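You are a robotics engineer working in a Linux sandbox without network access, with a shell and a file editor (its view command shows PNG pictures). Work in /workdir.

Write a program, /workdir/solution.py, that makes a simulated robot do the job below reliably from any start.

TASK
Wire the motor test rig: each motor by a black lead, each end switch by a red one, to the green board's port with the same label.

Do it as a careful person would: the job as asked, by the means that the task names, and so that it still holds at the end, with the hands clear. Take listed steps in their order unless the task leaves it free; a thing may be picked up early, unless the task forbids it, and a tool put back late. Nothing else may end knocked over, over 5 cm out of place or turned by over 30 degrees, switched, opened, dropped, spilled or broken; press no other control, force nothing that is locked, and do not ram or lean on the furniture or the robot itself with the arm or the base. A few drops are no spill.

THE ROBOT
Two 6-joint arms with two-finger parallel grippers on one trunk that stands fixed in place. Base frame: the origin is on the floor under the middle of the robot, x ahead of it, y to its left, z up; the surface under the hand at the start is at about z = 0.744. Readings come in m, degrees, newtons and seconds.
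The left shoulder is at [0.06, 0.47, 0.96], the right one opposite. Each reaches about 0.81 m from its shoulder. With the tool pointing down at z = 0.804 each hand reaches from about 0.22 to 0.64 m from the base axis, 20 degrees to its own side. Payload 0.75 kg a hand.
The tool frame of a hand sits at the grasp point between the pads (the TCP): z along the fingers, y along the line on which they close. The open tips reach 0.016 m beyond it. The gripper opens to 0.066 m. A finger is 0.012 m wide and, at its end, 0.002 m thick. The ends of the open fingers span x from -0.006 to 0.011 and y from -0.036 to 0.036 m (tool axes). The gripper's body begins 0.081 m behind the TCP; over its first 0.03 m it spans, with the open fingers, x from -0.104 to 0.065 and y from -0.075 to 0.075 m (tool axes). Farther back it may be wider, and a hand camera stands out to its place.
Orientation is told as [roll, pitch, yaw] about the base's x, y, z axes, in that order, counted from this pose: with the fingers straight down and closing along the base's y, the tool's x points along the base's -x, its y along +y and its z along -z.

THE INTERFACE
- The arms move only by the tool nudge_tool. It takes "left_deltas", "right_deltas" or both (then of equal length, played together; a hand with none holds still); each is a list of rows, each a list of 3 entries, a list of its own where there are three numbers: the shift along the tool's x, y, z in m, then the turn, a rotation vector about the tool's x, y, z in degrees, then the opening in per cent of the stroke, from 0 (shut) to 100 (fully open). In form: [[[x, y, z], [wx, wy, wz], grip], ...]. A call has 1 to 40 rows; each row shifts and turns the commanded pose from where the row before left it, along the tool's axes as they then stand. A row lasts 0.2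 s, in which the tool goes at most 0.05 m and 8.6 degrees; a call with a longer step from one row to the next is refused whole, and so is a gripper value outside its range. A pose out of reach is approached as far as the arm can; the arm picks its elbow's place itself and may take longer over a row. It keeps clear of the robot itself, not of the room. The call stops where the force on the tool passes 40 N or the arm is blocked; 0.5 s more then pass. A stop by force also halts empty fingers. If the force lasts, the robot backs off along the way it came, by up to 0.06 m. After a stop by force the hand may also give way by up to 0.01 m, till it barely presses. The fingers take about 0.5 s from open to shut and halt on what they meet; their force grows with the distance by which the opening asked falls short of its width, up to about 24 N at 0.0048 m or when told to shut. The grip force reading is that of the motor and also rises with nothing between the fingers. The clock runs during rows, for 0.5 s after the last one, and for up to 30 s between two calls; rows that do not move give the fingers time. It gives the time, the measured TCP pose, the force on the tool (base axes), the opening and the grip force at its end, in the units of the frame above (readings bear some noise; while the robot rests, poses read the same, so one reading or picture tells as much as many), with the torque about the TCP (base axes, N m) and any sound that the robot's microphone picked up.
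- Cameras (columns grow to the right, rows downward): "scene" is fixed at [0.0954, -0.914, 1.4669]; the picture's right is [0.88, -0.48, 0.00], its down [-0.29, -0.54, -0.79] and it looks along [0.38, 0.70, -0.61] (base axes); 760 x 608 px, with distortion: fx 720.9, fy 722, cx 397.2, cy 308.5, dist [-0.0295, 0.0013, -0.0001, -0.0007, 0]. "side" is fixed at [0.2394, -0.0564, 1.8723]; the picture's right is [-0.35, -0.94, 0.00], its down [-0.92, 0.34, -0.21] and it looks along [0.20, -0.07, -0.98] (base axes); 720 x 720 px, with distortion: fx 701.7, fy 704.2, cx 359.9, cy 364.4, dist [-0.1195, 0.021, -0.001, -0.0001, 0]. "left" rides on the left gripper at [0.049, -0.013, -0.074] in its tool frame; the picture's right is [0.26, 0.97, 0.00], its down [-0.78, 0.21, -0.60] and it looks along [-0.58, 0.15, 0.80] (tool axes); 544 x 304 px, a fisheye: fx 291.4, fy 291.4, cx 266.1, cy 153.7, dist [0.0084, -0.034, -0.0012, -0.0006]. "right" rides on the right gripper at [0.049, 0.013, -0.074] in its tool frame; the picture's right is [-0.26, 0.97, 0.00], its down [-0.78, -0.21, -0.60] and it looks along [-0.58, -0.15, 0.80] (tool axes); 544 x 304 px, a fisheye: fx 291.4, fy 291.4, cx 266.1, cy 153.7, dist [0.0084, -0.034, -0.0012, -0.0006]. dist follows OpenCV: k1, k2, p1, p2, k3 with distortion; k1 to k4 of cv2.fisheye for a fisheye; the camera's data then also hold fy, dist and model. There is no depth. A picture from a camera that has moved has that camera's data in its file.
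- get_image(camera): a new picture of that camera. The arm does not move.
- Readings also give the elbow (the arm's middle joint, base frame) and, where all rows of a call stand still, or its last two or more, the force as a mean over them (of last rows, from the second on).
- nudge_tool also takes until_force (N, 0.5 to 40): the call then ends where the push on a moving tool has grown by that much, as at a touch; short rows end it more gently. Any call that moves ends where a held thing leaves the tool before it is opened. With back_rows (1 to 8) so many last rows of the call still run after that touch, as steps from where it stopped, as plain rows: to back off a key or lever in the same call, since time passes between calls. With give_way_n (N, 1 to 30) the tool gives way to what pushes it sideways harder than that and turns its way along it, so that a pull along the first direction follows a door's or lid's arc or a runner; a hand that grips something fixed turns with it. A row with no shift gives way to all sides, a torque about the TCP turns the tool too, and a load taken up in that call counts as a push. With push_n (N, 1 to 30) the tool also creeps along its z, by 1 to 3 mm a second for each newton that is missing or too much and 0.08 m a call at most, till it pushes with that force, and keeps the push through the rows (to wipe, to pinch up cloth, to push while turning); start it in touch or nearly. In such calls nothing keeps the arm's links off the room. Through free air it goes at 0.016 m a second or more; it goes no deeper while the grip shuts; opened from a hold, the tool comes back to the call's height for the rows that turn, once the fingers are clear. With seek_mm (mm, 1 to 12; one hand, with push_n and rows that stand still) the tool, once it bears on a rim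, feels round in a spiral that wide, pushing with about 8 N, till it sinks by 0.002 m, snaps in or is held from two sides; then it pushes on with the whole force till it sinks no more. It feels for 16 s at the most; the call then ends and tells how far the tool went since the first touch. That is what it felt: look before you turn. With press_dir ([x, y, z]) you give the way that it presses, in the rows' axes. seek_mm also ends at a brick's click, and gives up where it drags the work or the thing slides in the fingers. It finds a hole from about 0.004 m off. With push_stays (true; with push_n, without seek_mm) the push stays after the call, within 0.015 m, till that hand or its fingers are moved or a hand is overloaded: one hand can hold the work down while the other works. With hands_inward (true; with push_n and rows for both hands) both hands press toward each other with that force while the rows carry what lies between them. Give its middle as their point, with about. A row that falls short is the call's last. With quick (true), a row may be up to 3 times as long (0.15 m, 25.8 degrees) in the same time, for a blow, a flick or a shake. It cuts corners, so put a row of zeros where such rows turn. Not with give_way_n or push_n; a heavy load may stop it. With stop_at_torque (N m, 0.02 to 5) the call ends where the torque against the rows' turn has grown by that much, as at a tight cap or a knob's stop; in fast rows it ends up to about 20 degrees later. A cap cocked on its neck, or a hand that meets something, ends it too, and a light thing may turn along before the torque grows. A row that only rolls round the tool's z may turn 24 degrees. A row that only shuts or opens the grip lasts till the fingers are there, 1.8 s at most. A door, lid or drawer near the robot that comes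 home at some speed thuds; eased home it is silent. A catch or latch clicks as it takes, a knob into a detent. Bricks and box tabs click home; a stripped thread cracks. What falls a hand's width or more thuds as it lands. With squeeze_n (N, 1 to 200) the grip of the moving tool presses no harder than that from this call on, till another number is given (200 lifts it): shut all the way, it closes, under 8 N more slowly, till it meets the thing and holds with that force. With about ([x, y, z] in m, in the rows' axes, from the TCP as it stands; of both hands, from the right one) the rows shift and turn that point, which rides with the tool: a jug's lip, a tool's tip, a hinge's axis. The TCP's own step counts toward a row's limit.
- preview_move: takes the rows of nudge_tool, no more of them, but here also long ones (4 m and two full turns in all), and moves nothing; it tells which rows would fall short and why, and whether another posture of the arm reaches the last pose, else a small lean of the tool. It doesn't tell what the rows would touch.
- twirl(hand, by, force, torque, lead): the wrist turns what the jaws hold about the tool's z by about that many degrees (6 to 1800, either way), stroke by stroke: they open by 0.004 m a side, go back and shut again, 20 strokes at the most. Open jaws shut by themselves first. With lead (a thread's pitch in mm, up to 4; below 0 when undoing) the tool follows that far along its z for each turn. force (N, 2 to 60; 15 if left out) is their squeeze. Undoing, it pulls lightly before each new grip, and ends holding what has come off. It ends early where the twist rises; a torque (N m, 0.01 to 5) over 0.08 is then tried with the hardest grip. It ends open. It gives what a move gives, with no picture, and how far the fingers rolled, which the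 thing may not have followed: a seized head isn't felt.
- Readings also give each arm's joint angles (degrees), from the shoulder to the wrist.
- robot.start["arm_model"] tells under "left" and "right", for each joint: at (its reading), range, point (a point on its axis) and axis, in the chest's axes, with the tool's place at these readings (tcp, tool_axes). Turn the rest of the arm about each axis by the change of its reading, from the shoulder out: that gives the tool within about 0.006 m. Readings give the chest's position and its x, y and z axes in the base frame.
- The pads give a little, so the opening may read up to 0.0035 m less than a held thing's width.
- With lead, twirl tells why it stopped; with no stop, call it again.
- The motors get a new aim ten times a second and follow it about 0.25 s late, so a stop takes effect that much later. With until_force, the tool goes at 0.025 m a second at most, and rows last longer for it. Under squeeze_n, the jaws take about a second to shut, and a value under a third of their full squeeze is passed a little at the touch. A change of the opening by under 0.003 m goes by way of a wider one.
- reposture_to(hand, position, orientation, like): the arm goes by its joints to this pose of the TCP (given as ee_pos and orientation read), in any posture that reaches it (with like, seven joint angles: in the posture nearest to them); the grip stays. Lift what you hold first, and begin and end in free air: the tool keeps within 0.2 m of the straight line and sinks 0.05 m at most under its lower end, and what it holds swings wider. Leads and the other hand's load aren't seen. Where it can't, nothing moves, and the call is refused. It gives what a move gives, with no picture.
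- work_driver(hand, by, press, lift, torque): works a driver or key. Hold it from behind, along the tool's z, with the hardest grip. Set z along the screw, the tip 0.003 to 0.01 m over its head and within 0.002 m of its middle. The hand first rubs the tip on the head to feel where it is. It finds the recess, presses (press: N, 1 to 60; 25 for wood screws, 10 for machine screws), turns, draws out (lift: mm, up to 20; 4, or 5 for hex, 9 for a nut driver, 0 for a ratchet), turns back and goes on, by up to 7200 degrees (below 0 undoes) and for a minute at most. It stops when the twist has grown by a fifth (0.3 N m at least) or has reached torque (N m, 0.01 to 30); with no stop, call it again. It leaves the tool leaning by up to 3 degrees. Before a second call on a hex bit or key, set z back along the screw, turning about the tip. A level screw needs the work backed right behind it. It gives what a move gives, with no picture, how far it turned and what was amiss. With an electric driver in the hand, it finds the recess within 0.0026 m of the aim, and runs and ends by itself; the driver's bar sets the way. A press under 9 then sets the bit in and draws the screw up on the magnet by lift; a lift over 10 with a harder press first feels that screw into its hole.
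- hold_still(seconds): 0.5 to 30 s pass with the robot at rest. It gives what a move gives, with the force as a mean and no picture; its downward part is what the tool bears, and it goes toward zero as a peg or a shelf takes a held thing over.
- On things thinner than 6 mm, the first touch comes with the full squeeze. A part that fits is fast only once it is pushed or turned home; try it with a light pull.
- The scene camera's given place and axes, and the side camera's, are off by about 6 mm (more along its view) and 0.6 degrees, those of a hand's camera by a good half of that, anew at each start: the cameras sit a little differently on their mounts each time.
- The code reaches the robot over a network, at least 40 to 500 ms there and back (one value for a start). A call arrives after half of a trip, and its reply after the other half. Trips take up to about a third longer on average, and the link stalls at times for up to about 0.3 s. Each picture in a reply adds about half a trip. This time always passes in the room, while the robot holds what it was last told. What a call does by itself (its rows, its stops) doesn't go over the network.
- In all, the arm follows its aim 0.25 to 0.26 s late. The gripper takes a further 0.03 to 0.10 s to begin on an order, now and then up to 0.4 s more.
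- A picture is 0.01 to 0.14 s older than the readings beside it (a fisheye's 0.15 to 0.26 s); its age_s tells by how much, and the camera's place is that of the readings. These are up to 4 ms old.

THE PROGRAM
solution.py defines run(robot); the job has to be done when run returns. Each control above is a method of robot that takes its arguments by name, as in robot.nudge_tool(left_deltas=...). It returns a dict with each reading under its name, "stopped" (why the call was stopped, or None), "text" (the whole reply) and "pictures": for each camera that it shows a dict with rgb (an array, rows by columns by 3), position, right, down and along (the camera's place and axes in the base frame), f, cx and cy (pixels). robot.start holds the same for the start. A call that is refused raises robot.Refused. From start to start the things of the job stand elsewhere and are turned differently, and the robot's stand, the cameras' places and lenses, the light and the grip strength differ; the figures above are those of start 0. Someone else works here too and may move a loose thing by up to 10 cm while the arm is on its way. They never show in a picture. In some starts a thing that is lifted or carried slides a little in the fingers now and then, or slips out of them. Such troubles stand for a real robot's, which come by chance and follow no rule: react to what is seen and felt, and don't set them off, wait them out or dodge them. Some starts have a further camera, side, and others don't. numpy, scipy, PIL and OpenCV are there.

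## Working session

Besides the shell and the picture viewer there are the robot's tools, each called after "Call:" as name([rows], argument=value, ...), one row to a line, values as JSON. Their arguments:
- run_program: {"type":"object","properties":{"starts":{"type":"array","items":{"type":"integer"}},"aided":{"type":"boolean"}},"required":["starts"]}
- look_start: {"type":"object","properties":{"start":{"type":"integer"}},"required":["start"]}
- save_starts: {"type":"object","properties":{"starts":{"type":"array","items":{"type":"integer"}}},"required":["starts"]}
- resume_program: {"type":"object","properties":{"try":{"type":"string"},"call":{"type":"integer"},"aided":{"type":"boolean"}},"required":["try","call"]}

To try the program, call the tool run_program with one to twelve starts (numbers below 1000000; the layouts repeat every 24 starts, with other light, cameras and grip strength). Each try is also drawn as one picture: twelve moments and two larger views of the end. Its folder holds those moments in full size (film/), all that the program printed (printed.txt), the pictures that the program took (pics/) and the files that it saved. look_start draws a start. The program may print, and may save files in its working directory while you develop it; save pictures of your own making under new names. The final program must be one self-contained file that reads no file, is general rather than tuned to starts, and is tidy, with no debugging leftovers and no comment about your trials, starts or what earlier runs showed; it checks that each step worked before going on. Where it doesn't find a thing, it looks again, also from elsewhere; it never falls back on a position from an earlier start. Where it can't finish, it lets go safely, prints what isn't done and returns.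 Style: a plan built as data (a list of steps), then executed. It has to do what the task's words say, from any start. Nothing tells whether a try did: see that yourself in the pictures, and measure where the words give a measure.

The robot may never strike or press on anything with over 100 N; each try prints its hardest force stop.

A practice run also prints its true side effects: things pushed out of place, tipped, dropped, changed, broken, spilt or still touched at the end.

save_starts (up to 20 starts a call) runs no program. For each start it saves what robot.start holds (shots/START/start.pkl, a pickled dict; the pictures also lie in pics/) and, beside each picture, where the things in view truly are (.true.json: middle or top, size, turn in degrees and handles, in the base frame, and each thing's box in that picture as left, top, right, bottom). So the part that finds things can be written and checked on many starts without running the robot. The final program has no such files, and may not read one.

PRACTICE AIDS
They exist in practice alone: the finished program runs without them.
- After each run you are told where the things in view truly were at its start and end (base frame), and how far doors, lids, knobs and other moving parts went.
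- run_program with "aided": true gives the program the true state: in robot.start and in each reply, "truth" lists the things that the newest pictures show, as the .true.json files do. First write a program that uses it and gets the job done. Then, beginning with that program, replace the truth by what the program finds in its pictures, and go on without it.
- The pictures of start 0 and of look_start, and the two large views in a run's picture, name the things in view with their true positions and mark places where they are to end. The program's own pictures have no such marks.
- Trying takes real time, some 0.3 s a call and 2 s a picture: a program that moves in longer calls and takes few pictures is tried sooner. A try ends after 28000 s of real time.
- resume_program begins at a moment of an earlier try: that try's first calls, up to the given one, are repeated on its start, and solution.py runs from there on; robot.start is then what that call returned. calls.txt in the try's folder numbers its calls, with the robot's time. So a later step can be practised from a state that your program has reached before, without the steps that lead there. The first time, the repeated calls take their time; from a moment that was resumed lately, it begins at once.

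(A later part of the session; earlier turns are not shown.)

```bash
cd /workdir && cat parts/p7_job.py | head -420
```

```text
# ---------------------------------------------------------------- the job
FLATTEST = 56  # degrees off upright from which a held plug can still be set upright against an edge
REACH = {wide: length - 0.065 for wide, length in Survey.LENGTH.items()}  # of a half-wired lead over the table
SPAN = {wide: length + 0.036 for wide, length in Survey.LENGTH.items()}  # from a held plug to the tip of the other
DRAG = 0.03  # how far a lead is pulled along as it is laid, so that its last plug comes into line
NO_LOAD = np.zeros((0, 3))
# Ways to turn a plug while its lead is lifted: cost, pitch, roll and spin. A lead that hangs from a dipping plug keeps a kink.
TILTS = sorted((abs(pitch - 30) / 30 + max(-pitch, 0) / 8 + abs(roll) / 60 + abs(spin) / 25, pitch, roll, spin)
               for pitch in range(-45, 46, 15) for roll in range(-75, 76, 15) for spin in (-25, 0, 25))
HUNG, PEELED = 1.0, 0.45  # how far along its arc a lead is lifted to hang free, or to swing about its other end


class Trouble(Exception):
    """Something didn't work as it should; the job looks again and has another go."""


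def swing_of(held):
    """The angle between the fingers and a plug with this pose in the tool's frame."""
    return math.degrees(math.atan2(held.R[0, 2], held.R[2, 2]))


def dragged(tail, head, span):
    """Where the tail of a lead comes to lie when its head is brought to a place."""
    gap = (tail - head) * [1, 1, 0]
    return tail - unit(gap) * np.maximum(np.linalg.norm(gap, axis=-1, keepdims=True) - span, 0)


def held_at(swing, depth=0.016):
    return Pose(about(1, swing), PINCH + about(1, swing) @ [0, 0, depth])


def swung(held, swing):
    return held.turned(about(1, swing - swing_of(held)), PINCH - [0, 0, 0.004])


class Dock:
    """How a hand brings a plug to a port. Places are counted from the port's mouth, with x pointing away from the hand.

    The hand leans away from the lead, so that this can't loop round it: over the near side, or along the rig
    for a plug that is held on its edge. It comes down through a high and a low point, on the near side of any wiring."""
    def __init__(self, calibration, room, port, yaw, roofed):
        self.calibration, self.room, self.back = calibration, room, BACKS[port]
        self.mouth = Pose(about(2, yaw), PORTS[port])
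        self.high, self.low = np.array([(-0.04, 0, 0.1), (-0.04, 0, 0.035)] if roofed else [(-0.015, 0, 0.05), (-0.015, 0, 0.03)]) @ self.mouth.R

    @property
    def frame(self):
        return self.calibration.rig() @ self.mouth

    def hand_at(self, tip, lean, held):
        """The hand's pose that brings the tip of a plug which is held like this to a place."""
        return self.frame @ Pose(tool(0, lean - swing_of(held)), tip) @ Pose(p=[0, 0, -NOSE]) @ held.inv

    def leans(self, side, held, spare=0.0):
        """The leans, rising, through which this arm can bring such a plug to the port; it is plugged in at the last."""
        def takes(tip, lean, held):
            pose = self.hand_at(tip, lean, held)
            return self.room.reaches(side, pose, 125) and stretch(side, pose) < 0.603 - spare and self.room.fits(pose)

        def serves(lean):
            stops = [(self.back + (0.008, 0, -0.006), held), (-NOSE * UP, swung(held, lean))]
            return lean < max(swing_of(held) + 1, 11) and all(takes(tip, lean, how) for tip, how in stops)

        leans = [lean for lean in range(10, 39, 2) if all(takes(tip, lean, held) for tip in (self.high, self.low))]
        leans = [lean for i, lean in enumerate(leans) if lean == leans[0] + 2 * i]
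        last = next(filter(serves, leans[::-1]), 0)
        return [lean for lean in leans if lean <= last]


class Hold:
    """A plug in a hand: how it was taken, its pose in the tool's frame, and the port at which it has been, if any."""
    def __init__(self, arm, plug, twist):
        self.arm, self.plug, self.taken, self.heading = arm, plug, arm.pose, bearing(plug.pose.R[:, 2]) + twist
        held, self.port = arm.pose.inv @ plug.pose, None
        self.pose = Pose(about(1, swing_of(held)), held.p * [1, 0, 1])

    def layings(self, spot, heading, topple):
        """The hand's poses that lay the plug down flat at a spot, cheapest first; on its edge, it is toppled, best to that side."""
        swing, options = swing_of(self.pose), []
        rolls = {52 * topple: 0, -52 * topple: 2.5} if self.plug.shape.on_edge else {0: 0, 15: 0.7, -15: 0.7}
        for roll, pitch in itertools.product(rolls, (0, 15, -15)):
            R = about(2, heading) @ about(0, roll) @ tool(180 * (swing > 0), swing - math.copysign(90, swing) + pitch)
            pose = Pose(R, spot - R @ PINCH)
            lowest = pose(np.vstack([self.load, finger_points(0.028)]))[:, 2].min()
            drop = max(lowest + 0.015 - pose(HAND_POINTS)[:, 2].min(), 0)
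            if drop < 0.012:
                options.append((rolls[roll] + abs(pitch) / 20 + drop / 0.004, pose.shifted((TABLE_Z + 0.0008 + drop - lowest) * UP)))
        return sorted(options, key=lambda option: option[0])

    def nose(self, pose):
        return pose.R @ self.pose.R[:, 2]

    def arc(self, low, tail, share, pitch, roll, spin, count=16):
        """Poses that peel the lead off the table, from a low pose on, for that share of the way to above its tail."""
        pinch, heading, poses = low(PINCH), bearing(self.nose(low)), []
        for t in np.linspace(0, share * np.pi / 2, count + 1)[1:]:
            up, along = math.sin(t) ** 1.2, 1 - math.cos(t) ** 1.2
            R = about(2, heading + spin * up ** 2) @ about(1, -pitch * up) @ about(0, roll * up) @ about(2, -heading)
            shift = along * (tail - pinch) * [1, 1, 0] + up * (TABLE_Z + SPAN[self.plug.wide] - 0.015 - pinch[2]) * UP
            poses.append(low.turned(R, pinch).shifted(shift))
        return poses

    def twist(self, pose, heading):
        """By how much the other plug, hanging from this pose, is turned from landing flat along the heading."""
        nose, wide = (pose.R @ self.pose.R)[:, [2, 0 if self.plug.shape.on_edge else 1]].T
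        return wrapped(2 * (bearing(wide - wide[2] / (1.001 + nose[2]) * (nose + UP)) - heading - 90)) / 2

    @property
    def load(self):
        return self.pose(self.plug.shape.points)

    @property
    def tip(self):
        return self.pose([0, 0, NOSE])


class Job:
    def __init__(self, robot):
        self.robot, self.calibration = robot, Calibration(0, 0, 0)
        self.arms = {side: Arm(robot, side, self.calibration) for side in SIDES}
        self.parked = dict.fromkeys(SIDES, False)
        self.wall, self.room, self.hold = 0.3, None, None
        self.links, self.partner, self.wanted, self.filled = [], {}, [], set()
        self.bystanders, self.shunned, self.laid, self.tally, self.goes_left = [], [], [], collections.Counter(), 60

    @property
    def rig(self):
        return self.calibration.rig()

    @property
    def arches(self):
        return [link for link in self.links if self.filled.issuperset(link)]

    def towards(self, port):
        """Which way along the rig a port lies from its partner: 1 or -1."""
        return np.sign(PORTS[port, 1] - PORTS[self.partner[port], 1])

    # ---- moving about
    def travel(self, arm, goal, gap=None):
        for other in self.arms.values():
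            if other is not arm and not self.parked[other.side]:
                self.park(other)
        self.parked[arm.side] = False
        self.move(arm, goal, gap)

    def move(self, arm, goal, gap=None):
        arm.anchor()
        load = self.hold.load if self.hold and self.hold.arm is arm else NO_LOAD
        if not arm.go(*self.room.way(arm, goal, load), gap=gap, rest=1):
            raise Trouble(arm.hindrance)

    def park(self, arm):
        self.move(arm, Pose(tool(), SHOULDERS[arm.side] * [0, 1.1, 0] + [0.28, 0, 1.05]), gap=STROKE)
        self.parked[arm.side] = True

    def station(self, side, x, y, z):
        """A pose at or behind this place of the rig's frame from which the hand's camera looks ahead and down."""
        poses = (self.rig @ Pose(tool(0, min(130 * back - 10, 0)), [x - back, y, z]) for back in np.arange(0, 0.2, 0.01))
        return next((pose for pose in poses if self.room.reaches(side, pose)), None)

    def pictures(self, ys, x=0.0, z=0.24):
        """Pictures from above these places along the rig, each by the nearer arm."""
        views = []
        for side in sorted(SIDES, key=lambda side: self.parked[side]):
            sign, arm = np.sign(SHOULDERS[side][1]), self.arms[side]
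            for y in sorted(ys, key=lambda y: sign * y):
                pose = self.station(side, x, y, z)
                if pose and sign * self.rig([0, y, 0])[1] >= 0:
                    self.travel(arm, pose, gap=STROKE)
                    views.append(arm.look())
        return views

    def look_closely(self, point):
        options = [(cost + 2 * self.parked[side], arm, pose) for side, arm in self.arms.items()
                   for cost, pose in self.room.viewpoints(arm, point, 0.12)]
        if options:
            _, arm, pose = cheapest(options)
            self.travel(arm, pose, gap=STROKE)
            return arm.look()

    # ---- getting to know the place
    def find_rig(self):
        pictures = self.robot.start["pictures"]
        for arm in self.arms.values():
            arm.find_mount(pictures[arm.side])
        x, y, yaw, score = locate_rig([View(picture) for picture in pictures.values()])
        self.calibration.x[:3] = x, y, yaw
        self.room = Room(self.calibration, self.wall)
        for arm in self.arms.values():
            self.park(arm)

    def calibrate(self, side):
        arm, sign, seen = self.arms[side], np.sign(SHOULDERS[side][1]), 0
        for yaw, lean, x, z in ((0, 0, -0.04, 0.24), (70, -15, 0, 0.18), (-70, -15, 0, 0.18), (0, 0, -0.06, 0.2), (-40, 0, -0.04, 0.26), (40, 0, -0.04, 0.16)):
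            poses = (self.rig @ Pose(tool(sign * yaw, lean), [x, sign * y, z]) for y in np.arange(0.1, 0.5, 0.01))
            self.travel(arm, next(pose for pose in poses if sign * pose.p[1] > 0.05 and self.room.reaches(side, pose)), gap=STROKE)
            seen += arm.look().rig is not None
            if seen == 3:
                return
        raise Trouble("the %s hand's camera doesn't make out the rig" % side)

    def read_labels(self):
        views = []
        for ys in ((-0.18, 0.18), (-0.27, -0.06, 0.06, 0.27)):
            views += self.pictures(ys, x=-0.06)
            self.links = match_labels(views, self.rig)
            if self.links:
                self.partner = {a: b for link in self.links for a, b in (link, link[::-1])}
                return
        raise Trouble("the labels aren't made out")

    def survey(self, port):
        """Looks over the table, from more places where plugs are missing, above all the one for this port."""
        views, tethers = [], {other: -self.towards(other) for other in self.filled if self.partner[other] not in self.filled}
        for count, x, z in ((8, 0.0, 0.24), (7, 0.06, 0.21), (5, -0.08, 0.24)):
            views += self.pictures((np.arange(count) - (count - 1) / 2) * 0.135, x, z)
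            self.wall = find_wall(views[:8], self.rig)
            survey = Survey(views, self.rig, self.wall, self.filled)
            for wide in (False, True):
                survey.pair(wide, {other: way for other, way in tethers.items() if WIDE[other] == wide}, self.bystanders)
            self.room = Room(self.calibration, self.wall, self.filled, self.arches, survey.plugs)
            if self.partner[port] in tethers:
                if survey.hanging_on(self.partner[port]):
                    break
            elif count < 8 or len(survey.plugs) + len(self.filled) >= len(PORTS):
                break
        return survey

    def freshness(self, plug):
        """Counts up for the leads that the hands have laid; 0 for any other."""
        return max((i + 1 for i, lane in enumerate(self.laid) if gaps_between(plug.lead, lane).mean() < 0.02), default=0)

    def overlap(self, survey, plug, other):
        """How surely the other lead lies on this one, from -1 to 1; 0 where they don't meet."""
        signs = [sign * (-0.7 if survey.covered(end) else 0.7) for sign, a, b in ((1, plug, other), (-1, other, plug)) for end in b.ends if end.meets(a.sure_lead)]
        points, later = crossings(plug.sure_lead, other.sure_lead), np.sign(self.freshness(other) - self.freshness(plug))
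        for point in points:
            view = next((view for spot, view in survey.close_views if np.linalg.norm(spot - point) < 0.02), None)
            view = view or self.look_closely(point) or survey.best_views(point)[0]
            survey.close_views.append((point, view))
            signs.append((break_in(view, plug.lead, point) - break_in(view, other.lead, point)) / 0.25)
        return np.clip(np.nansum(signs) + later * bool(signs), -1, 1)

    def uppermost(self, survey, plug):
        """A plug of the uppermost of the leads that lie on this plug's lead; None where that lies free."""
        pile, top = [plug], None
        for _ in survey.leads():
            others = [other for other in survey.leads() if not any(other in lower.ends for lower in pile)]
            doubt, other = cheapest([(-0.1, None)] + [(-self.overlap(survey, pile[-1], other), other) for other in others])
            if other is None:
                break
            pile, top = pile + [other], other
        return top

    def empty_ports(self):
        """Looks which of the filled ports have lost their plug; a port that looks empty is seen from more places."""
        signs = {port: [] for port in self.filled}
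        for ys in ((-0.25, -0.13, -0.04, 0.04, 0.13, 0.25), (-0.29, -0.2, -0.09, 0, 0.09, 0.2, 0.29)):
            for view in self.pictures(ys, x=-0.04, z=0.2):
                for port, seen in signs.items():
                    lightness = slot_lightness(view, self.rig, port)
                    seen += [] if lightness is None else [lightness > 0.55]
            if all(seen and all(seen) for seen in signs.values()):
                break
        return {port for port, seen in signs.items() if seen and np.mean(seen) < 0.5}

    def check_ports(self):
        """Strikes off the ports that look empty, if a plug was heard to come out or is found lying loose."""
        popped = any("pop" in arm.heard for arm in self.arms.values())
        for arm in self.arms.values():
            arm.heard = ""
        for port in self.empty_ports():
            self.filled.discard(port)
            if not popped and not any(plug.wide == WIDE[port] for plug in self.survey(port).plugs):
                self.filled.add(port)

    # ---- choosing
    def dock(self, port, on_edge=False):
        roofed = any(port not in link and self.filled.intersection(link) and spans(link, PORTS[port, 1], 0.03) for link in self.links)
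        return Dock(self.calibration, self.room, port, -90 * self.towards(port) * on_edge, roofed)

    def pluggers(self, port):
        """The arms that can plug into the port, each with a cost and the widest swing that it may hold the plug at."""
        if port not in self.room.pluggers:
            options = self.room.pluggers[port] = {}
            for (cost, spare, steepest), side in itertools.product(((0, 0.025, 18), (3, 0.012, 30)), SIDES):
                leans = side not in options and self.dock(port).leans(side, held_at(70), spare)
                if leans and leans[0] <= steepest:
                    options[side] = cost + max(28 - leans[-1], 0) / 3, leans[-1] + FLATTEST
        return self.room.pluggers[port]

    def unwinding_yaw(self, plug, port):
        """The yaw from which the hand brings the plug to the port without winding the lead round the fingers."""
        chord = bearing(plug.middle - (plug.lead[-1] if plug.tether is None else self.rig(PORTS[plug.tether])))
        return chord + wrapped(bearing(plug.pose.R[:, 2]) - chord) - 180 * self.towards(port)

    def failures(self, plug):
        return sum(np.linalg.norm(plug.middle - spot) < 0.015 for spot in self.shunned)

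    def handicap(self, plug):
        """What speaks against taking this plug: goes that have failed there, or a half-wired lead that passes over it."""
        tethers = [other.lead for other in self.room.plugs if other.tether is not None and other is not plug]
        return 3 * self.failures(plug) + 12 * any(gaps_between(lead, plug.middle[None]).min() < 0.022 for lead in tethers)

    def straight_way(self, plug, port):
        """The cost, side and grasp for taking this plug straight to the port."""
        options = [(np.inf, None, None)]
        for side, (price, swing) in () if plug.shape.on_edge else self.pluggers(port).items():
            grasps = [grasp for grasp in STRAIGHT_GRASPS if grasp.swing <= swing]
            cost, side, grasp = self.room.best_grasp(side, plug, grasps, self.unwinding_yaw(plug, port))
            options.append((cost + price + self.handicap(plug), side, grasp))
        return cheapest(options)

    def moving_way(self, plug, port):
        """The cost, side and grasp for laying this plug elsewhere, better by an arm that can plug into the port."""
        options = (self.room.best_grasp(side, plug, MOVING_GRASPS) for side in SIDES)
        return cheapest((cost + self.handicap(plug) + 2 * (side not in self.pluggers(port)), side, grasp) for cost, side, grasp in options)

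    def taking_cost(self, spot, heading, port):
        """How hard it would be to take a plug that lay like this straight to the port."""
        R, best = lying(math.radians(heading)), 20
        ghost = Plug(Pose(R, spot + 0.01 * R[:, 2]), SHAPES[WIDE[port], False])
        ghost.lead = [spot - 0.3 * R[:, 2]]
        for (side, (price, swing)), grasp in itertools.product(self.pluggers(port).items(), PLAIN_GRASPS):
            pose = grasp.pose(ghost)
            cost = price + grasp.cost / 2 + max(stretch(side, pose) - 0.565, 0) / 0.01
            if grasp.swing <= swing and cost < best:
                works = self.room.grasp_pose(side, ghost, grasp) and abs(yaw_of(side, pose) - self.unwinding_yaw(ghost, port)) < 180
                best = min(best, cost + 9 * (not works))
        return best

    def spot_cost(self, spot, heading, port):
        """How badly a plug that is laid about here serves the port."""
        ahead = lying(math.radians(heading))[:, 2]
        return np.mean([self.taking_cost(spot + 0.015 * k * ahead, heading + 12 * k, port) for k in (-1, 0, 1)])

    def natural_port(self, plug):
        """The port at which a loose lead would best begin."""
        y = self.rig.inv(plug.lead)[:, 1].mean()
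        links = [link for link in self.links if WIDE[link[0]] == plug.wide]
        part, board = min(links, key=lambda link: abs(y - 0.9 * PORTS[link[0], 1]) + len(self.filled.intersection(link)))
        return part if plug.wide else board

    def detour(self, leads, links):
        """How far, along the rig, these leads lie from these pairs of ports when they are shared out best."""
        ys = [self.rig.inv(lead.lead)[:, 1].mean() for lead in leads]
        ys += [np.nan] * (len(links) - len(ys))
        return min(np.nansum([abs(y - 1.6 * PORTS[list(link), 1].mean()) for y, link in zip(order, links)]) for order in itertools.permutations(ys, len(links)))

    def tail_cost(self, port, head, tail):
        """How badly a lead's other end comes to lie once its head is in the port: slack, or on the wrong side."""
        gap = (self.rig.inv(tail) - PORTS[port])[:2]
        cost = max(REACH[WIDE[port]] - 0.04 - np.linalg.norm(gap), 0) / 0.015 + max(gap[1] * self.towards(port) + 0.06, 0) / 0.015
        return cost + 40 * (unit(head - tail)[1] * self.towards(port) < -0.3)

    def choose(self, survey, port):
        """The loose plug to take next, the port it is meant for, and the side and grasp to take it with.

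        The best lead for the port is taken straight to it. Where it lies under another lead, or so that it
        can't be taken so, the one or the other is first laid elsewhere; the last item is the lead to lay it clear of."""
        wide, link = WIDE[port], next(link for link in self.links if port in link)
        leads = [lead for lead in survey.leads() if lead.wide == wide]
        links = [other for other in self.links if WIDE[other[0]] == wide and not self.filled.intersection(other)]
        detours = [self.detour([other for other in leads if other is not lead], [other for other in links if other != link])
                   + self.detour([lead], [link]) + 0.3 * (lead.mate is None) for lead in leads]
        best = (np.inf,)
        for detour, lead in sorted(zip(detours, leads), key=lambda pair: pair[0]):
            cost = (detour - min(detours)) / 0.04
            top = (cost < best[0] or not wide) and self.tally["uncovered", port] < 5 and self.uppermost(survey, lead)
            for plug in top.ends if top else ():
                goal = self.natural_port(plug)
                effort, side, grasp = self.moving_way(plug, goal)
                best = cheapest([best, (cost + (9 if wide else -50) + effort, plug, goal, side, grasp, lead)])
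            cost += 40 * bool(top)
            for plug in lead.ends if cost < best[0] else ():
                effort, side, grasp = self.straight_way(plug, port)
                best = cheapest([best, (cost + effort + self.tail_cost(port, plug.middle, plug.lead[-1]), plug, port, side, grasp, None)])
            cost += 9 + 3 * self.tally["laid", port]
            for plug in lead.ends if cost < best[0] else ():
                effort, side, grasp = self.moving_way(plug, port)
                best = cheapest([best, (cost + effort, plug, port, side, grasp, None)])
        if best[0] == np.inf:
            raise Trouble("no lead can be taken")
        self.tally["uncovered", port] += best[-1] is not None
        return best[1:]

    def lanes(self, plug, port, spared, origin, hung):
        """Straight places for a held lead, cheapest first: the cost, the spots for its tail and its held end, and the lift.

        The lead gets there hanging free, if that is allowed, or with its tail dragged along from the origin."""
        span, xs, ys = SPAN[plug.wide], np.arange(0.135, self.wall - 0.05, 0.022), np.arange(-0.57, 0.58, 0.03)
        spots = self.rig([(x, y, THICK / 2) for x in xs for y in ys])
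        spots = spots[np.linalg.norm(spots - origin, axis=1) > span - 0.01]
        free = np.array([[(a, y, 0), (b, y + way * math.sqrt(span ** 2 - (b - a) ** 2), 0)] for a, b, y, way in itertools.product(xs, xs, ys, (1, -1))])
        free = self.rig(free[(np.abs(free[:, 1, 1]) < 0.58) & hung] + THICK / 2 * UP)
        lanes = np.vstack([np.stack([dragged(origin, spots, span), spots], 1), free])
        drawn = np.arange(len(lanes)) < len(spots)
        points = lanes[:, :1] + np.linspace(0, 1.04, 40)[:, None] * np.diff(lanes, axis=1)
        tracks = origin + np.linspace(0, 1, 30)[:, None] * (lanes[:, :1] - origin)
        gaps_to = lambda line, points=points: cKDTree(line[:, :2]).query(points[..., :2])[0]
        turns = np.array([angle(spot - origin, self.hold.arm.pose(PINCH) * [1, 1, 0] - origin * [1, 1, 0]) for spot in lanes[:, 1]])
        costs = np.linalg.norm(lanes.mean(1) - np.vstack([plug.middle, plug.lead]).mean(0), axis=1) / 0.12
        costs += drawn * ((turns / 35) ** 2 + 3 * (self.rig.inv(lanes[:, 0])[:, 0] < 0.11))
        for other in self.room.plugs:
            if other not in plug.ends:
                gaps = gaps_to(other.line)
                earlier = other.tether is not None or spared in other.ends or plug.wide > other.wide
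                costs += np.clip(1.5 - gaps.min(1) / 0.02, 0, 1) * (40 if earlier else 2.5) / len(other.ends)
                costs += np.clip(1.5 - gaps[:, [0, 1, 2, 3, -5, -4, -3, -2, -1]].min(1) / 0.03, 0, 1) * 5 / len(other.ends)
                costs += 2 * (gaps_to(other.middle[None]).min(1) < 0.02)
                costs += drawn * (gaps_to(other.line, tracks).min(1) < 0.012) * (8 if earlier else 4) / len(other.ends)
        for lane in self.laid:
            costs += 3 * (gaps_to(lane).mean(1) < 0.02)
        costs += [self.tail_cost(port, *sorted(lane, key=lambda end: -self.towards(port) * end[1])) for lane in lanes]
        return [(costs[i], *lanes[i], PEELED if drawn[i] else HUNG) for i in np.argsort(costs)]

    # ---- handling a plug
    def look_at_lying(self, arm, plug, within):
        fit = plug_at_rest(arm.look(), plug.shape, plug.pose, within)
        if fit.score > 0.5:
```

```bash
cd /workdir && cat parts/p7_job.py | tail -n +421
```

```text
            plug.pose, plug.shape = fit.pose, fit.model
        return fit.score > 0.5

    def pick(self, plug, side, first):
        """Takes the plug after two closer looks, by about that grasp; tells whether it is held fit for plugging in."""
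        arm = self.arms[side]
        pose = first.pose(plug)
        self.travel(arm, self.room.kept_off(pose.shifted(0.06 * (UP if pose.R[2, 0] > 0 else -pose.R[:, 2]))), gap=0.045)
        if not self.look_at_lying(arm, plug, 0.009) and not self.failures(plug):
            raise Trouble("the plug isn't where it was seen")
        alike = lambda grasps: [other for other in grasps if np.linalg.norm(rotvec(other.R.T @ first.R)) < 0.5]
        straight = [other for other in alike(STRAIGHT_GRASPS) if first.straight and other.swing < first.swing + 8]
        choices = (self.room.best_grasp(side, plug, grasps, yaw_of(side, arm.pose))[2] for grasps in (straight, alike(MOVING_GRASPS), MOVING_GRASPS))
        grasp = next(filter(None, choices), None)
        if grasp is None:
            raise Trouble("there is no room to take the plug")
        goal, turned = self.room.grasp_pose(side, plug, grasp), lambda goal: np.degrees(np.linalg.norm(rotvec(arm.pose.R.T @ goal.R)))
        if turned(goal) > 35:
            self.move(arm, goal.shifted(0.05 * UP))
        arm.settle(goal.shifted(0.02 * UP), tries=1)
        self.look_at_lying(arm, plug, 0.003)
        arm.grip, goal = 100 * grasp.gap(plug) / STROKE, self.room.grasp_pose(side, plug, grasp) or goal
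        if turned(goal) > 3 or np.linalg.norm((arm.pose(PINCH) - goal(PINCH))[:2]) > 0.005:
            arm.settle(goal.shifted(0.016 * UP), within=0.003, tries=2)
        self.grip(arm, plug, goal, grasp.twist)
        return grasp.straight and not (plug.shape.on_edge and plug.wide)

    def grip(self, arm, plug, pose, twist):
        """Shuts the fingers at that pose and lifts the plug; their opening tells how it lies between them."""
        if not arm.settle(pose):
            raise Trouble(arm.hindrance)
        arm.go(gap=0, rest=4)
        self.hold = Hold(arm, plug, twist)
        if not arm.shift(0.02 * UP, 0.025 * UP, step=0.015, rest=1) or arm.opening < 0.007:
            raise Trouble("the fingers hold no plug")
        plug.shape = min((SHAPES[plug.wide, on_edge] for on_edge in (False, True)), key=lambda shape: abs(arm.opening + 0.001 - shape.width))

    def look_at_held(self):
        """Finds how the held plug sits in the fingers."""
        hold, arm, shape = self.hold, self.hold.arm, self.hold.plug.shape
        if abs(arm.opening + 0.001 - shape.width) > 0.0014:
            raise Trouble("the fingers don't hold the plug by its sides")
        view, likely = arm.look(), Pose(about(1, swing_of(hold.pose)), hold.pose.p * [1, 0, 1])
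        fit = plug_in_hand(view, shape, [swung(likely, swing) for swing in range(-40 if hold.port is not None else 0, 110, 4)], likely)
        if fit.score < 0.45:
            raise Trouble("the held plug isn't made out")
        hold.pose = view.tool.inv @ fit.pose
        x, _, z = hold.pose.inv(PINCH)
        if not (-0.024 < z < -0.006 and abs(x) < shape.thick / 2 + 0.004):
            raise Trouble("the plug sits badly in the fingers")

    def let_go(self, gap, away):
        arm, self.hold = self.hold.arm, None
        arm.go(gap=gap, rest=3, squeeze_n=200)
        arm.shift(0.02 * away, 0.03 * away, step=0.015, rest=1)

    @contextlib.contextmanager
    def before_port(self, arm, dock, held, gap=None):
        """Brings the hand down before a port, leaning it on the way, and afterwards out again; gives the leans."""
        leans = dock.leans(arm.side, held)
        if not leans or swing_of(held) - leans[-1] > FLATTEST + 8:
            raise Trouble("the port is out of the arm's reach")
        way = [dock.hand_at(dock.high, lean, held) for lean in leans] + [dock.hand_at(dock.low, leans[-1], held)]
        self.travel(arm, way[0], gap)
        try:
            if not arm.go(*way[1:-1], step=0.025, rest=1):
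                raise Trouble(arm.hindrance)
            yield leans
        finally:
            arm.anchor()
            arm.go(*way[::-1], step=0.025)

    def set_upright(self, dock, lean):
        """Hooks the plug's tip behind an edge and draws the eased fingers over that, so that the plug swings between them.

        The arm gives under the load, so each step starts from the swing that the hand's place tells."""
        hold, arm, shape = self.hold, self.hold.arm, self.hold.plug.shape
        edge, swing, lag = dock.back + (shape.nose_size[0] / 2, 0, 0), swing_of(hold.pose), 0.003
        behind = lambda x, z, swing: dock.hand_at(edge + (x, 0, z), lean, swung(hold.pose, swing))
        gap = lambda pose, swing: dock.frame.inv(pose(swung(hold.pose, swing)(shape.nose)))[:, 0].min() - dock.back[0]
        clear = 0.004 - 0.00003 * (swing - lean)
        arm.settle(behind(-0.01, 0.011, swing), tries=1)
        arm.settle(behind(0.005, 0.009, swing), tries=1)
        arm.look()
        arm.settle(behind(clear, 0.005, swing), within=0.002, tries=2, point=hold.tip)
        arm.settle(behind(clear, -0.006, swing), within=0.0013, tries=3, point=hold.tip, step=0.004)
        arm.go(squeeze_n=3, rest=2)
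        for _ in range(10):
            aim = max(swing - 14, lean - 6)
            goal = behind(0, -np.interp(aim - lean, (-6, 15), (0.005, 0.006)), (swing + aim) / 2)
            arm.settle(goal.shifted(-(gap(goal, aim) + lag) * dock.frame.R[:, 0]), tries=1, step=0.003, free=False)
            lag = np.clip(lag + 0.6 * gap(arm.pose, aim), 0, 0.008)
            swing = next((less for less in np.arange(swing, lean - 20, -1) if gap(arm.pose, less) > 0), lean - 20)
            if swing < lean - 1:
                break
        arm.go(squeeze_n=200, rest=3)
        arm.settle(behind(0.001, 0.008, swing), tries=1, step=0.005)
        hold.pose = swung(hold.pose, swing)

    def press_home(self, dock, lean):
        """Steps the upright plug down into the slot, anew where it lands on the rim, and pushes; tells whether it has snapped."""
        hold, arm, snaps = self.hold, self.hold.arm, self.hold.arm.heard.count("snap")
        over, tip = lambda z: dock.hand_at(z * UP, lean, hold.pose), lambda: dock.frame.inv(arm.pose(hold.tip))
        for within in (0.0009, 0.001, 0.0012, 0.0015, np.inf):
            arm.settle(over(0.009), tries=1)
            arm.look()
            arm.settle(over(0.0055), over(0.0025), tries=1, step=0.004)
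            if np.abs(tip()[:2]).max() < within and arm.settle(over(-0.005), tries=1, step=0.002, free=False) and tip()[2] < -0.0023:
                break
        arm.go(rest=5, push_n=14, seek_mm=3, press_dir=(-UP @ arm.aim.R).tolist())
        return arm.heard.count("snap") > snaps

    def plug_in(self, port):
        """Sets the held plug upright and pushes it into the port, looking at it after each step that may have moved it."""
        hold, arm, dock = self.hold, self.hold.arm, self.dock(port, self.hold.plug.shape.on_edge)
        self.look_at_held()
        with self.before_port(arm, dock, hold.pose) as leans:
            hold.port = port
            for allowed in (6, 9, 12, 15, 15, 15):
                self.look_at_held()
                swing, lean = swing_of(hold.pose), leans[-1]
                if not leans[0] - 15 < swing < lean + FLATTEST + 8:
                    break
                if not arm.go(dock.hand_at(dock.low, lean, hold.pose), step=0.025):
                    raise Trouble(arm.hindrance)
                if swing > lean + allowed:
                    self.set_upright(dock, lean)
                elif self.press_home(dock, np.clip(swing, leans[0], lean + 2)):
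                    self.filled.add(port)
                    self.room = Room(self.calibration, self.wall, self.filled, self.arches)
                    return self.let_go(hold.plug.shape.width + 0.01, -arm.pose.R[:, 2])
                else:
                    arm.shift(0.015 * UP, 0.015 * UP, step=0.01, rest=1)
                    arm.anchor()
                arm.go(dock.hand_at(dock.low, lean, hold.pose), dock.hand_at(dock.high, lean, hold.pose), step=0.025, rest=1)
        raise Trouble("the plug doesn't snap into the port")

    def draw_out(self, port, tail):
        """Takes a plug out of its port again, to lay its lead out afresh; tail is the plug at the other end, if known."""
        if not self.pluggers(port):
            raise Trouble("the port is out of reach")
        side, (_, swing) = min(self.pluggers(port).items(), key=lambda entry: entry[1])
        arm, dock, shape = self.arms[side], self.dock(port), SHAPES[WIDE[port], False]
        with self.before_port(arm, dock, held_at(swing - FLATTEST, 0.011), gap=shape.width + 0.012) as leans:
            held = held_at(leans[-1], 0.011)
            seated = dock.hand_at(-NOSE * UP, leans[-1], held)
            plug = Plug(seated @ held, shape)
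            plug.mate, plug.lead = tail, tail.lead[::-1] if tail else self.rig([(0.16, PORTS[port, 1] - 0.15 * self.towards(port), 0)])
            arm.go(dock.hand_at(dock.low, leans[-1], held), step=0.025)
            arm.settle(seated @ Pose(p=[0, 0, -0.025]), tries=2)
            arm.look()
            self.grip(arm, plug, seated, 0)
            self.hold.port = port
            self.filled.discard(port)

    def laying(self, spot, heading, topple, yaw=None):
        """The cost and the hand's pose for laying the held plug down there, with the hand's yaw near the given one."""
        side = self.hold.arm.side
        return next(((cost, pose) for cost, pose in self.hold.layings(spot, heading, topple)
                     if self.room.takes(side, pose) and (yaw is None or abs(yaw_of(side, pose) - yaw) < 180)), (np.inf, None))

    def lifting(self, low, tail, lift, budget, heading=None):
        """The cost and the poses of the best arc up from a low pose; with a heading, the tail hangs so as to land flat along it."""
        hold, side = self.hold, self.hold.arm.side
        for cost, pitch, roll, spin in itertools.takewhile(lambda tilt: tilt[0] * lift < budget, TILTS):
            if heading is not None:
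                spin -= hold.twist(*hold.arc(low, tail, lift, pitch, roll, 0, count=1), heading)
            if self.room.reaches(side, *hold.arc(low, tail, lift, pitch, roll, spin, count=1), 100):
                way = [self.room.kept_off(pose) for pose in hold.arc(low, tail, lift, pitch, roll, spin)]
                if self.room.follows(side, [low] + way):
                    return cost * lift, way + [way[-1].shifted(0.06 * UP)] * (lift == HUNG)
        return np.inf, []

    def flight(self, up, goal, tail, lift, budget):
        """The cost and the two parts of the lead's way: up and across, and down to the goal."""
        hold, arm, ahead = self.hold, self.hold.arm, unit((goal(PINCH) - tail) * [1, 1, 0])
        cost, down = self.lifting(goal, tail - DRAG * ahead, lift, budget, bearing(ahead) if lift == HUNG else None)
        across = down and [drawn_in(arm.side, self.room.kept_off(pose), 0.58) for pose in arm.between(up[-1], down[-1], 16)]
        if not across or not self.room.follows(arm.side, across):
            return np.inf, None
        dip = max(angle(hold.nose(pose), UP) - 90 for pose in across)
        return cost + lift * max(dip, 0) / 8, (up + across, down[-2:0:-1] + [goal.shifted(0.015 * UP)])

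    def best_lane(self, port, spared):
        """Where to lay the held lead: the tail's spot, the hand's last pose, and the way there if it is lifted on an arc."""
        hold, arm, plug = self.hold, self.hold.arm, self.hold.plug
        origin, ups, topple = plug.mate.pose([0, 0, NOSE]) if plug.mate else plug.lead[-1], {}, (-1) ** len(self.shunned)
        origin = np.r_[origin[:2], TABLE_Z + THICK / 2]
        if hold.port is not None:
            origin = dragged(origin, self.rig(PORTS[hold.port]), REACH[plug.wide] + BODY)
        for lift, short in itertools.product((HUNG, PEELED), (0, 0.3, 0.6)) if hold.port is None else ():
            cost, up = self.lifting(arm.goal, origin + short * (plug.middle - origin), lift, np.inf)
            ups[lift] = cheapest([ups.get(lift, (np.inf, [])), (cost + 3 * short * lift, up)])
        best = (np.inf, None, self.laying(plug.middle, hold.heading, topple)[1] or hold.taken, None)
        for cost, tail, spot, lift in self.lanes(plug, port, spared, origin, hold.port is None and bool(ups[HUNG][1])):
            heading, forwards = bearing(spot - tail), (spot - tail)[1] * self.towards(port) > 0
            if cost > best[0]:
                break
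            effort, up = ups.get(lift, (0, []))
            cost += effort if up else 0
            effort, goal = self.laying(spot, heading, topple) if np.linalg.norm(spot - SHOULDERS[arm.side]) < 0.76 else (np.inf, None)
            if cost + effort < best[0]:
                cost += effort + (self.spot_cost(spot, heading, port) if forwards else self.spot_cost(tail, heading + 180, port))
                effort, way = self.flight(up, goal, tail, lift, best[0] - cost) if up else (0, None)
                best = cheapest([best, (cost + effort, tail, goal, way)])
        return best[1:]

    def lay_out(self, port, spared):
        """Lays the held lead straight and on top where it serves the port best."""
        arm = self.hold.arm
        arm.anchor()
        tail, goal, way = self.best_lane(port, spared)
        try:
            if way:
                if not (arm.go(*way[0], step=0.025, sweep=6, rest=10) and arm.go(*way[1], step=0.02, sweep=5, rest=1)):
                    raise Trouble(arm.hindrance)
                arm.settle(goal, tries=2)
                self.let_go(0.036, UP)
        finally:
            if self.hold:
                self.lay_down(goal)
        self.laid += [] if tail is None else [finely(np.array([tail, goal(PINCH)]), 0.005)]

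    def swing_round(self, port):
        """Lays the free plug of a half-wired lead, with the lead still stretched, where it serves the port best."""
        hold, arm, plug = self.hold, self.hold.arm, self.hold.plug
        loose, options = self.room.loose_points(plug), []
        for beyond, chord in itertools.product((-0.025, 0, 0.02), range(-70, 71, 5)):
            x, y, _ = PORTS[plug.tether] + (REACH[plug.wide] + beyond) * about(2, chord)[:, 0]
            spot = self.rig([x, y, THICK / 2])
            cost = np.linalg.norm(spot - plug.middle) / 0.08 + abs(beyond) / 0.02 + 4 * (chord * self.towards(port) < 0)
            for points, fine, near in zip(loose, (8, 3), (0.04, 0.028)):
                cost += fine * (np.linalg.norm(points - spot, axis=1).min(initial=1) < near)
            cost += 3 * any(np.linalg.norm(spot - other) < 0.025 for other in self.shunned)
            options += [(cost + abs(off) / 25, spot, chord + off, 1 if chord > 0 else -1) for off in range(-45, 46, 15) if 0.115 < x < self.wall - 0.04]
        best = (np.inf, hold.taken)
        for cost, spot, heading, topple in sorted(options, key=lambda option: option[0]):
            if cost > best[0]:
                break
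            effort, goal = self.laying(spot, heading, topple, yaw_of(arm.side, hold.taken) + wrapped(heading - hold.heading))
            if goal:
                best = cheapest([best, (cost + effort + self.spot_cost(spot, heading, port), goal)])
        self.lay_down(best[1])

    def lay_down(self, goal):
        arm = self.hold.arm
        try:
            self.travel(arm, goal.shifted(0.03 * UP))
            arm.settle(goal, tries=2)
        finally:
            self.let_go(0.036, UP)

    def put_away(self, port, spared=None):
        """Frees the hand of a plug that hasn't gone into a port."""
        if self.hold is None:
            return
        self.shunned.append(self.hold.plug.middle)
        if self.hold.arm.opening < 0.007:
            self.let_go(0.036, UP)
        elif self.hold.plug.tether is None:
            self.tally["laid", port] += spared is None
            self.lay_out(port, spared)
        else:
            self.swing_round(port)

    # ---- the steps of the plan
    def carry(self, survey, plug, port, side, grasp, spared=None):
        """Takes a plug and plugs it into the port if the grasp allows; else lays it where it serves better."""
        self.bystanders = [other.middle for other in survey.plugs if other.tether is None and other not in plug.ends]
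        try:
            if self.pick(plug, side, grasp):
                self.plug_in(port)
        except Trouble:
            self.shunned += [] if self.hold else [plug.middle]
            raise
        finally:
            self.put_away(port, spared)

    def advance(self, port):
        """One go at filling a port."""
        survey, tether = self.survey(port), self.partner[port]
        if tether not in self.filled:
            return self.carry(survey, *self.choose(survey, port))
        plug, grasp = survey.hanging_on(tether), None
        self.tally["tries", port] += 1
        if plug and self.tally["tries", port] <= 5:
            cost, side, grasp = self.straight_way(plug, port)
            if cost > 7:
                effort, other_side, other_grasp = self.moving_way(plug, port)
                _, side, grasp = cheapest([(cost, side, grasp), (effort + 7, other_side, other_grasp)])
        if grasp:
            return self.carry(survey, plug, port, side, grasp)
        self.tally["tries", port] = 0
        try:
            self.draw_out(tether, plug)
        finally:
            self.put_away(tether)

    def fill(self, *ports):
        """Goes on till these ports have their plugs, and so have all that were filled before."""
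        self.wanted += ports
        while not self.filled.issuperset(self.wanted):
            if self.goes_left == 0:
                raise Trouble("too many goes have failed")
            self.goes_left -= 1
            try:
                self.advance(next(port for port in self.wanted if port not in self.filled))
            except (Trouble, self.robot.Refused) as trouble:
                print("Another go is needed:", trouble)
            if any("pop" in arm.heard for arm in self.arms.values()):
                self.check_ports()

    def verify(self):
        """Looks at all ports, and fills those again that have lost their plug."""
        self.check_ports()
        while not self.filled.issuperset(self.wanted):
            self.fill()
            self.check_ports()

    def clear_hands(self):
        for arm in self.arms.values():
            self.park(arm)

    def give_up(self):
        """Lays down what is held and takes the hands out of the way, as far as that still works."""
        with contextlib.suppress(Trouble, self.robot.Refused):
            if self.hold:
                self.lay_down(self.hold.taken)
        with contextlib.suppress(Trouble, self.robot.Refused):
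            if self.room:
                self.clear_hands()

    def execute(self, plan):
        for step, *arguments in plan:
            getattr(self, step)(*arguments)


def port_name(port):
    x, y, _ = PORTS[port]
    kind = "board's" if port < len(BOARD_PORTS) else "motor's" if WIDE[port] else "switch's"
    return "the %s port %.0f mm %s of the rig's middle" % (kind, 1000 * abs(y), "left" if y > 0 else "right")


PREPARATION = [("find_rig",), ("calibrate", "left"), ("calibrate", "right"), ("read_labels",)]


def wiring_plan(links):
    """The steps that wire these pairs of a part's port and the board's port.

    The red leads come first, as the black ones will stand in front of their ports; both begin at the board,
    so that neither has to pass the other. The black leads follow from the middle outwards, each from its motor."""
    red = [link for link in links if not WIDE[link[0]]]
    black = sorted((link for link in links if WIDE[link[0]]), key=lambda link: abs(PORTS[link[0], 1]))
    ports = [board for _, board in red] + [switch for switch, _ in red[::-1]] + [port for link in black for port in link]
    return [("fill", port) for port in ports] + [("verify",), ("clear_hands",)]


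def run(robot):
    job = Job(robot)
    try:
        job.execute(PREPARATION)
        job.execute(wiring_plan(job.links))
    except (Trouble, robot.Refused) as trouble:
        print("Stopping:", trouble)
        job.give_up()
    missing = [port for port in range(len(PORTS)) if port not in job.filled]
    print("Not done: no plug is in " + ", ".join(map(port_name, missing)) if missing else "All six leads are wired.")
```

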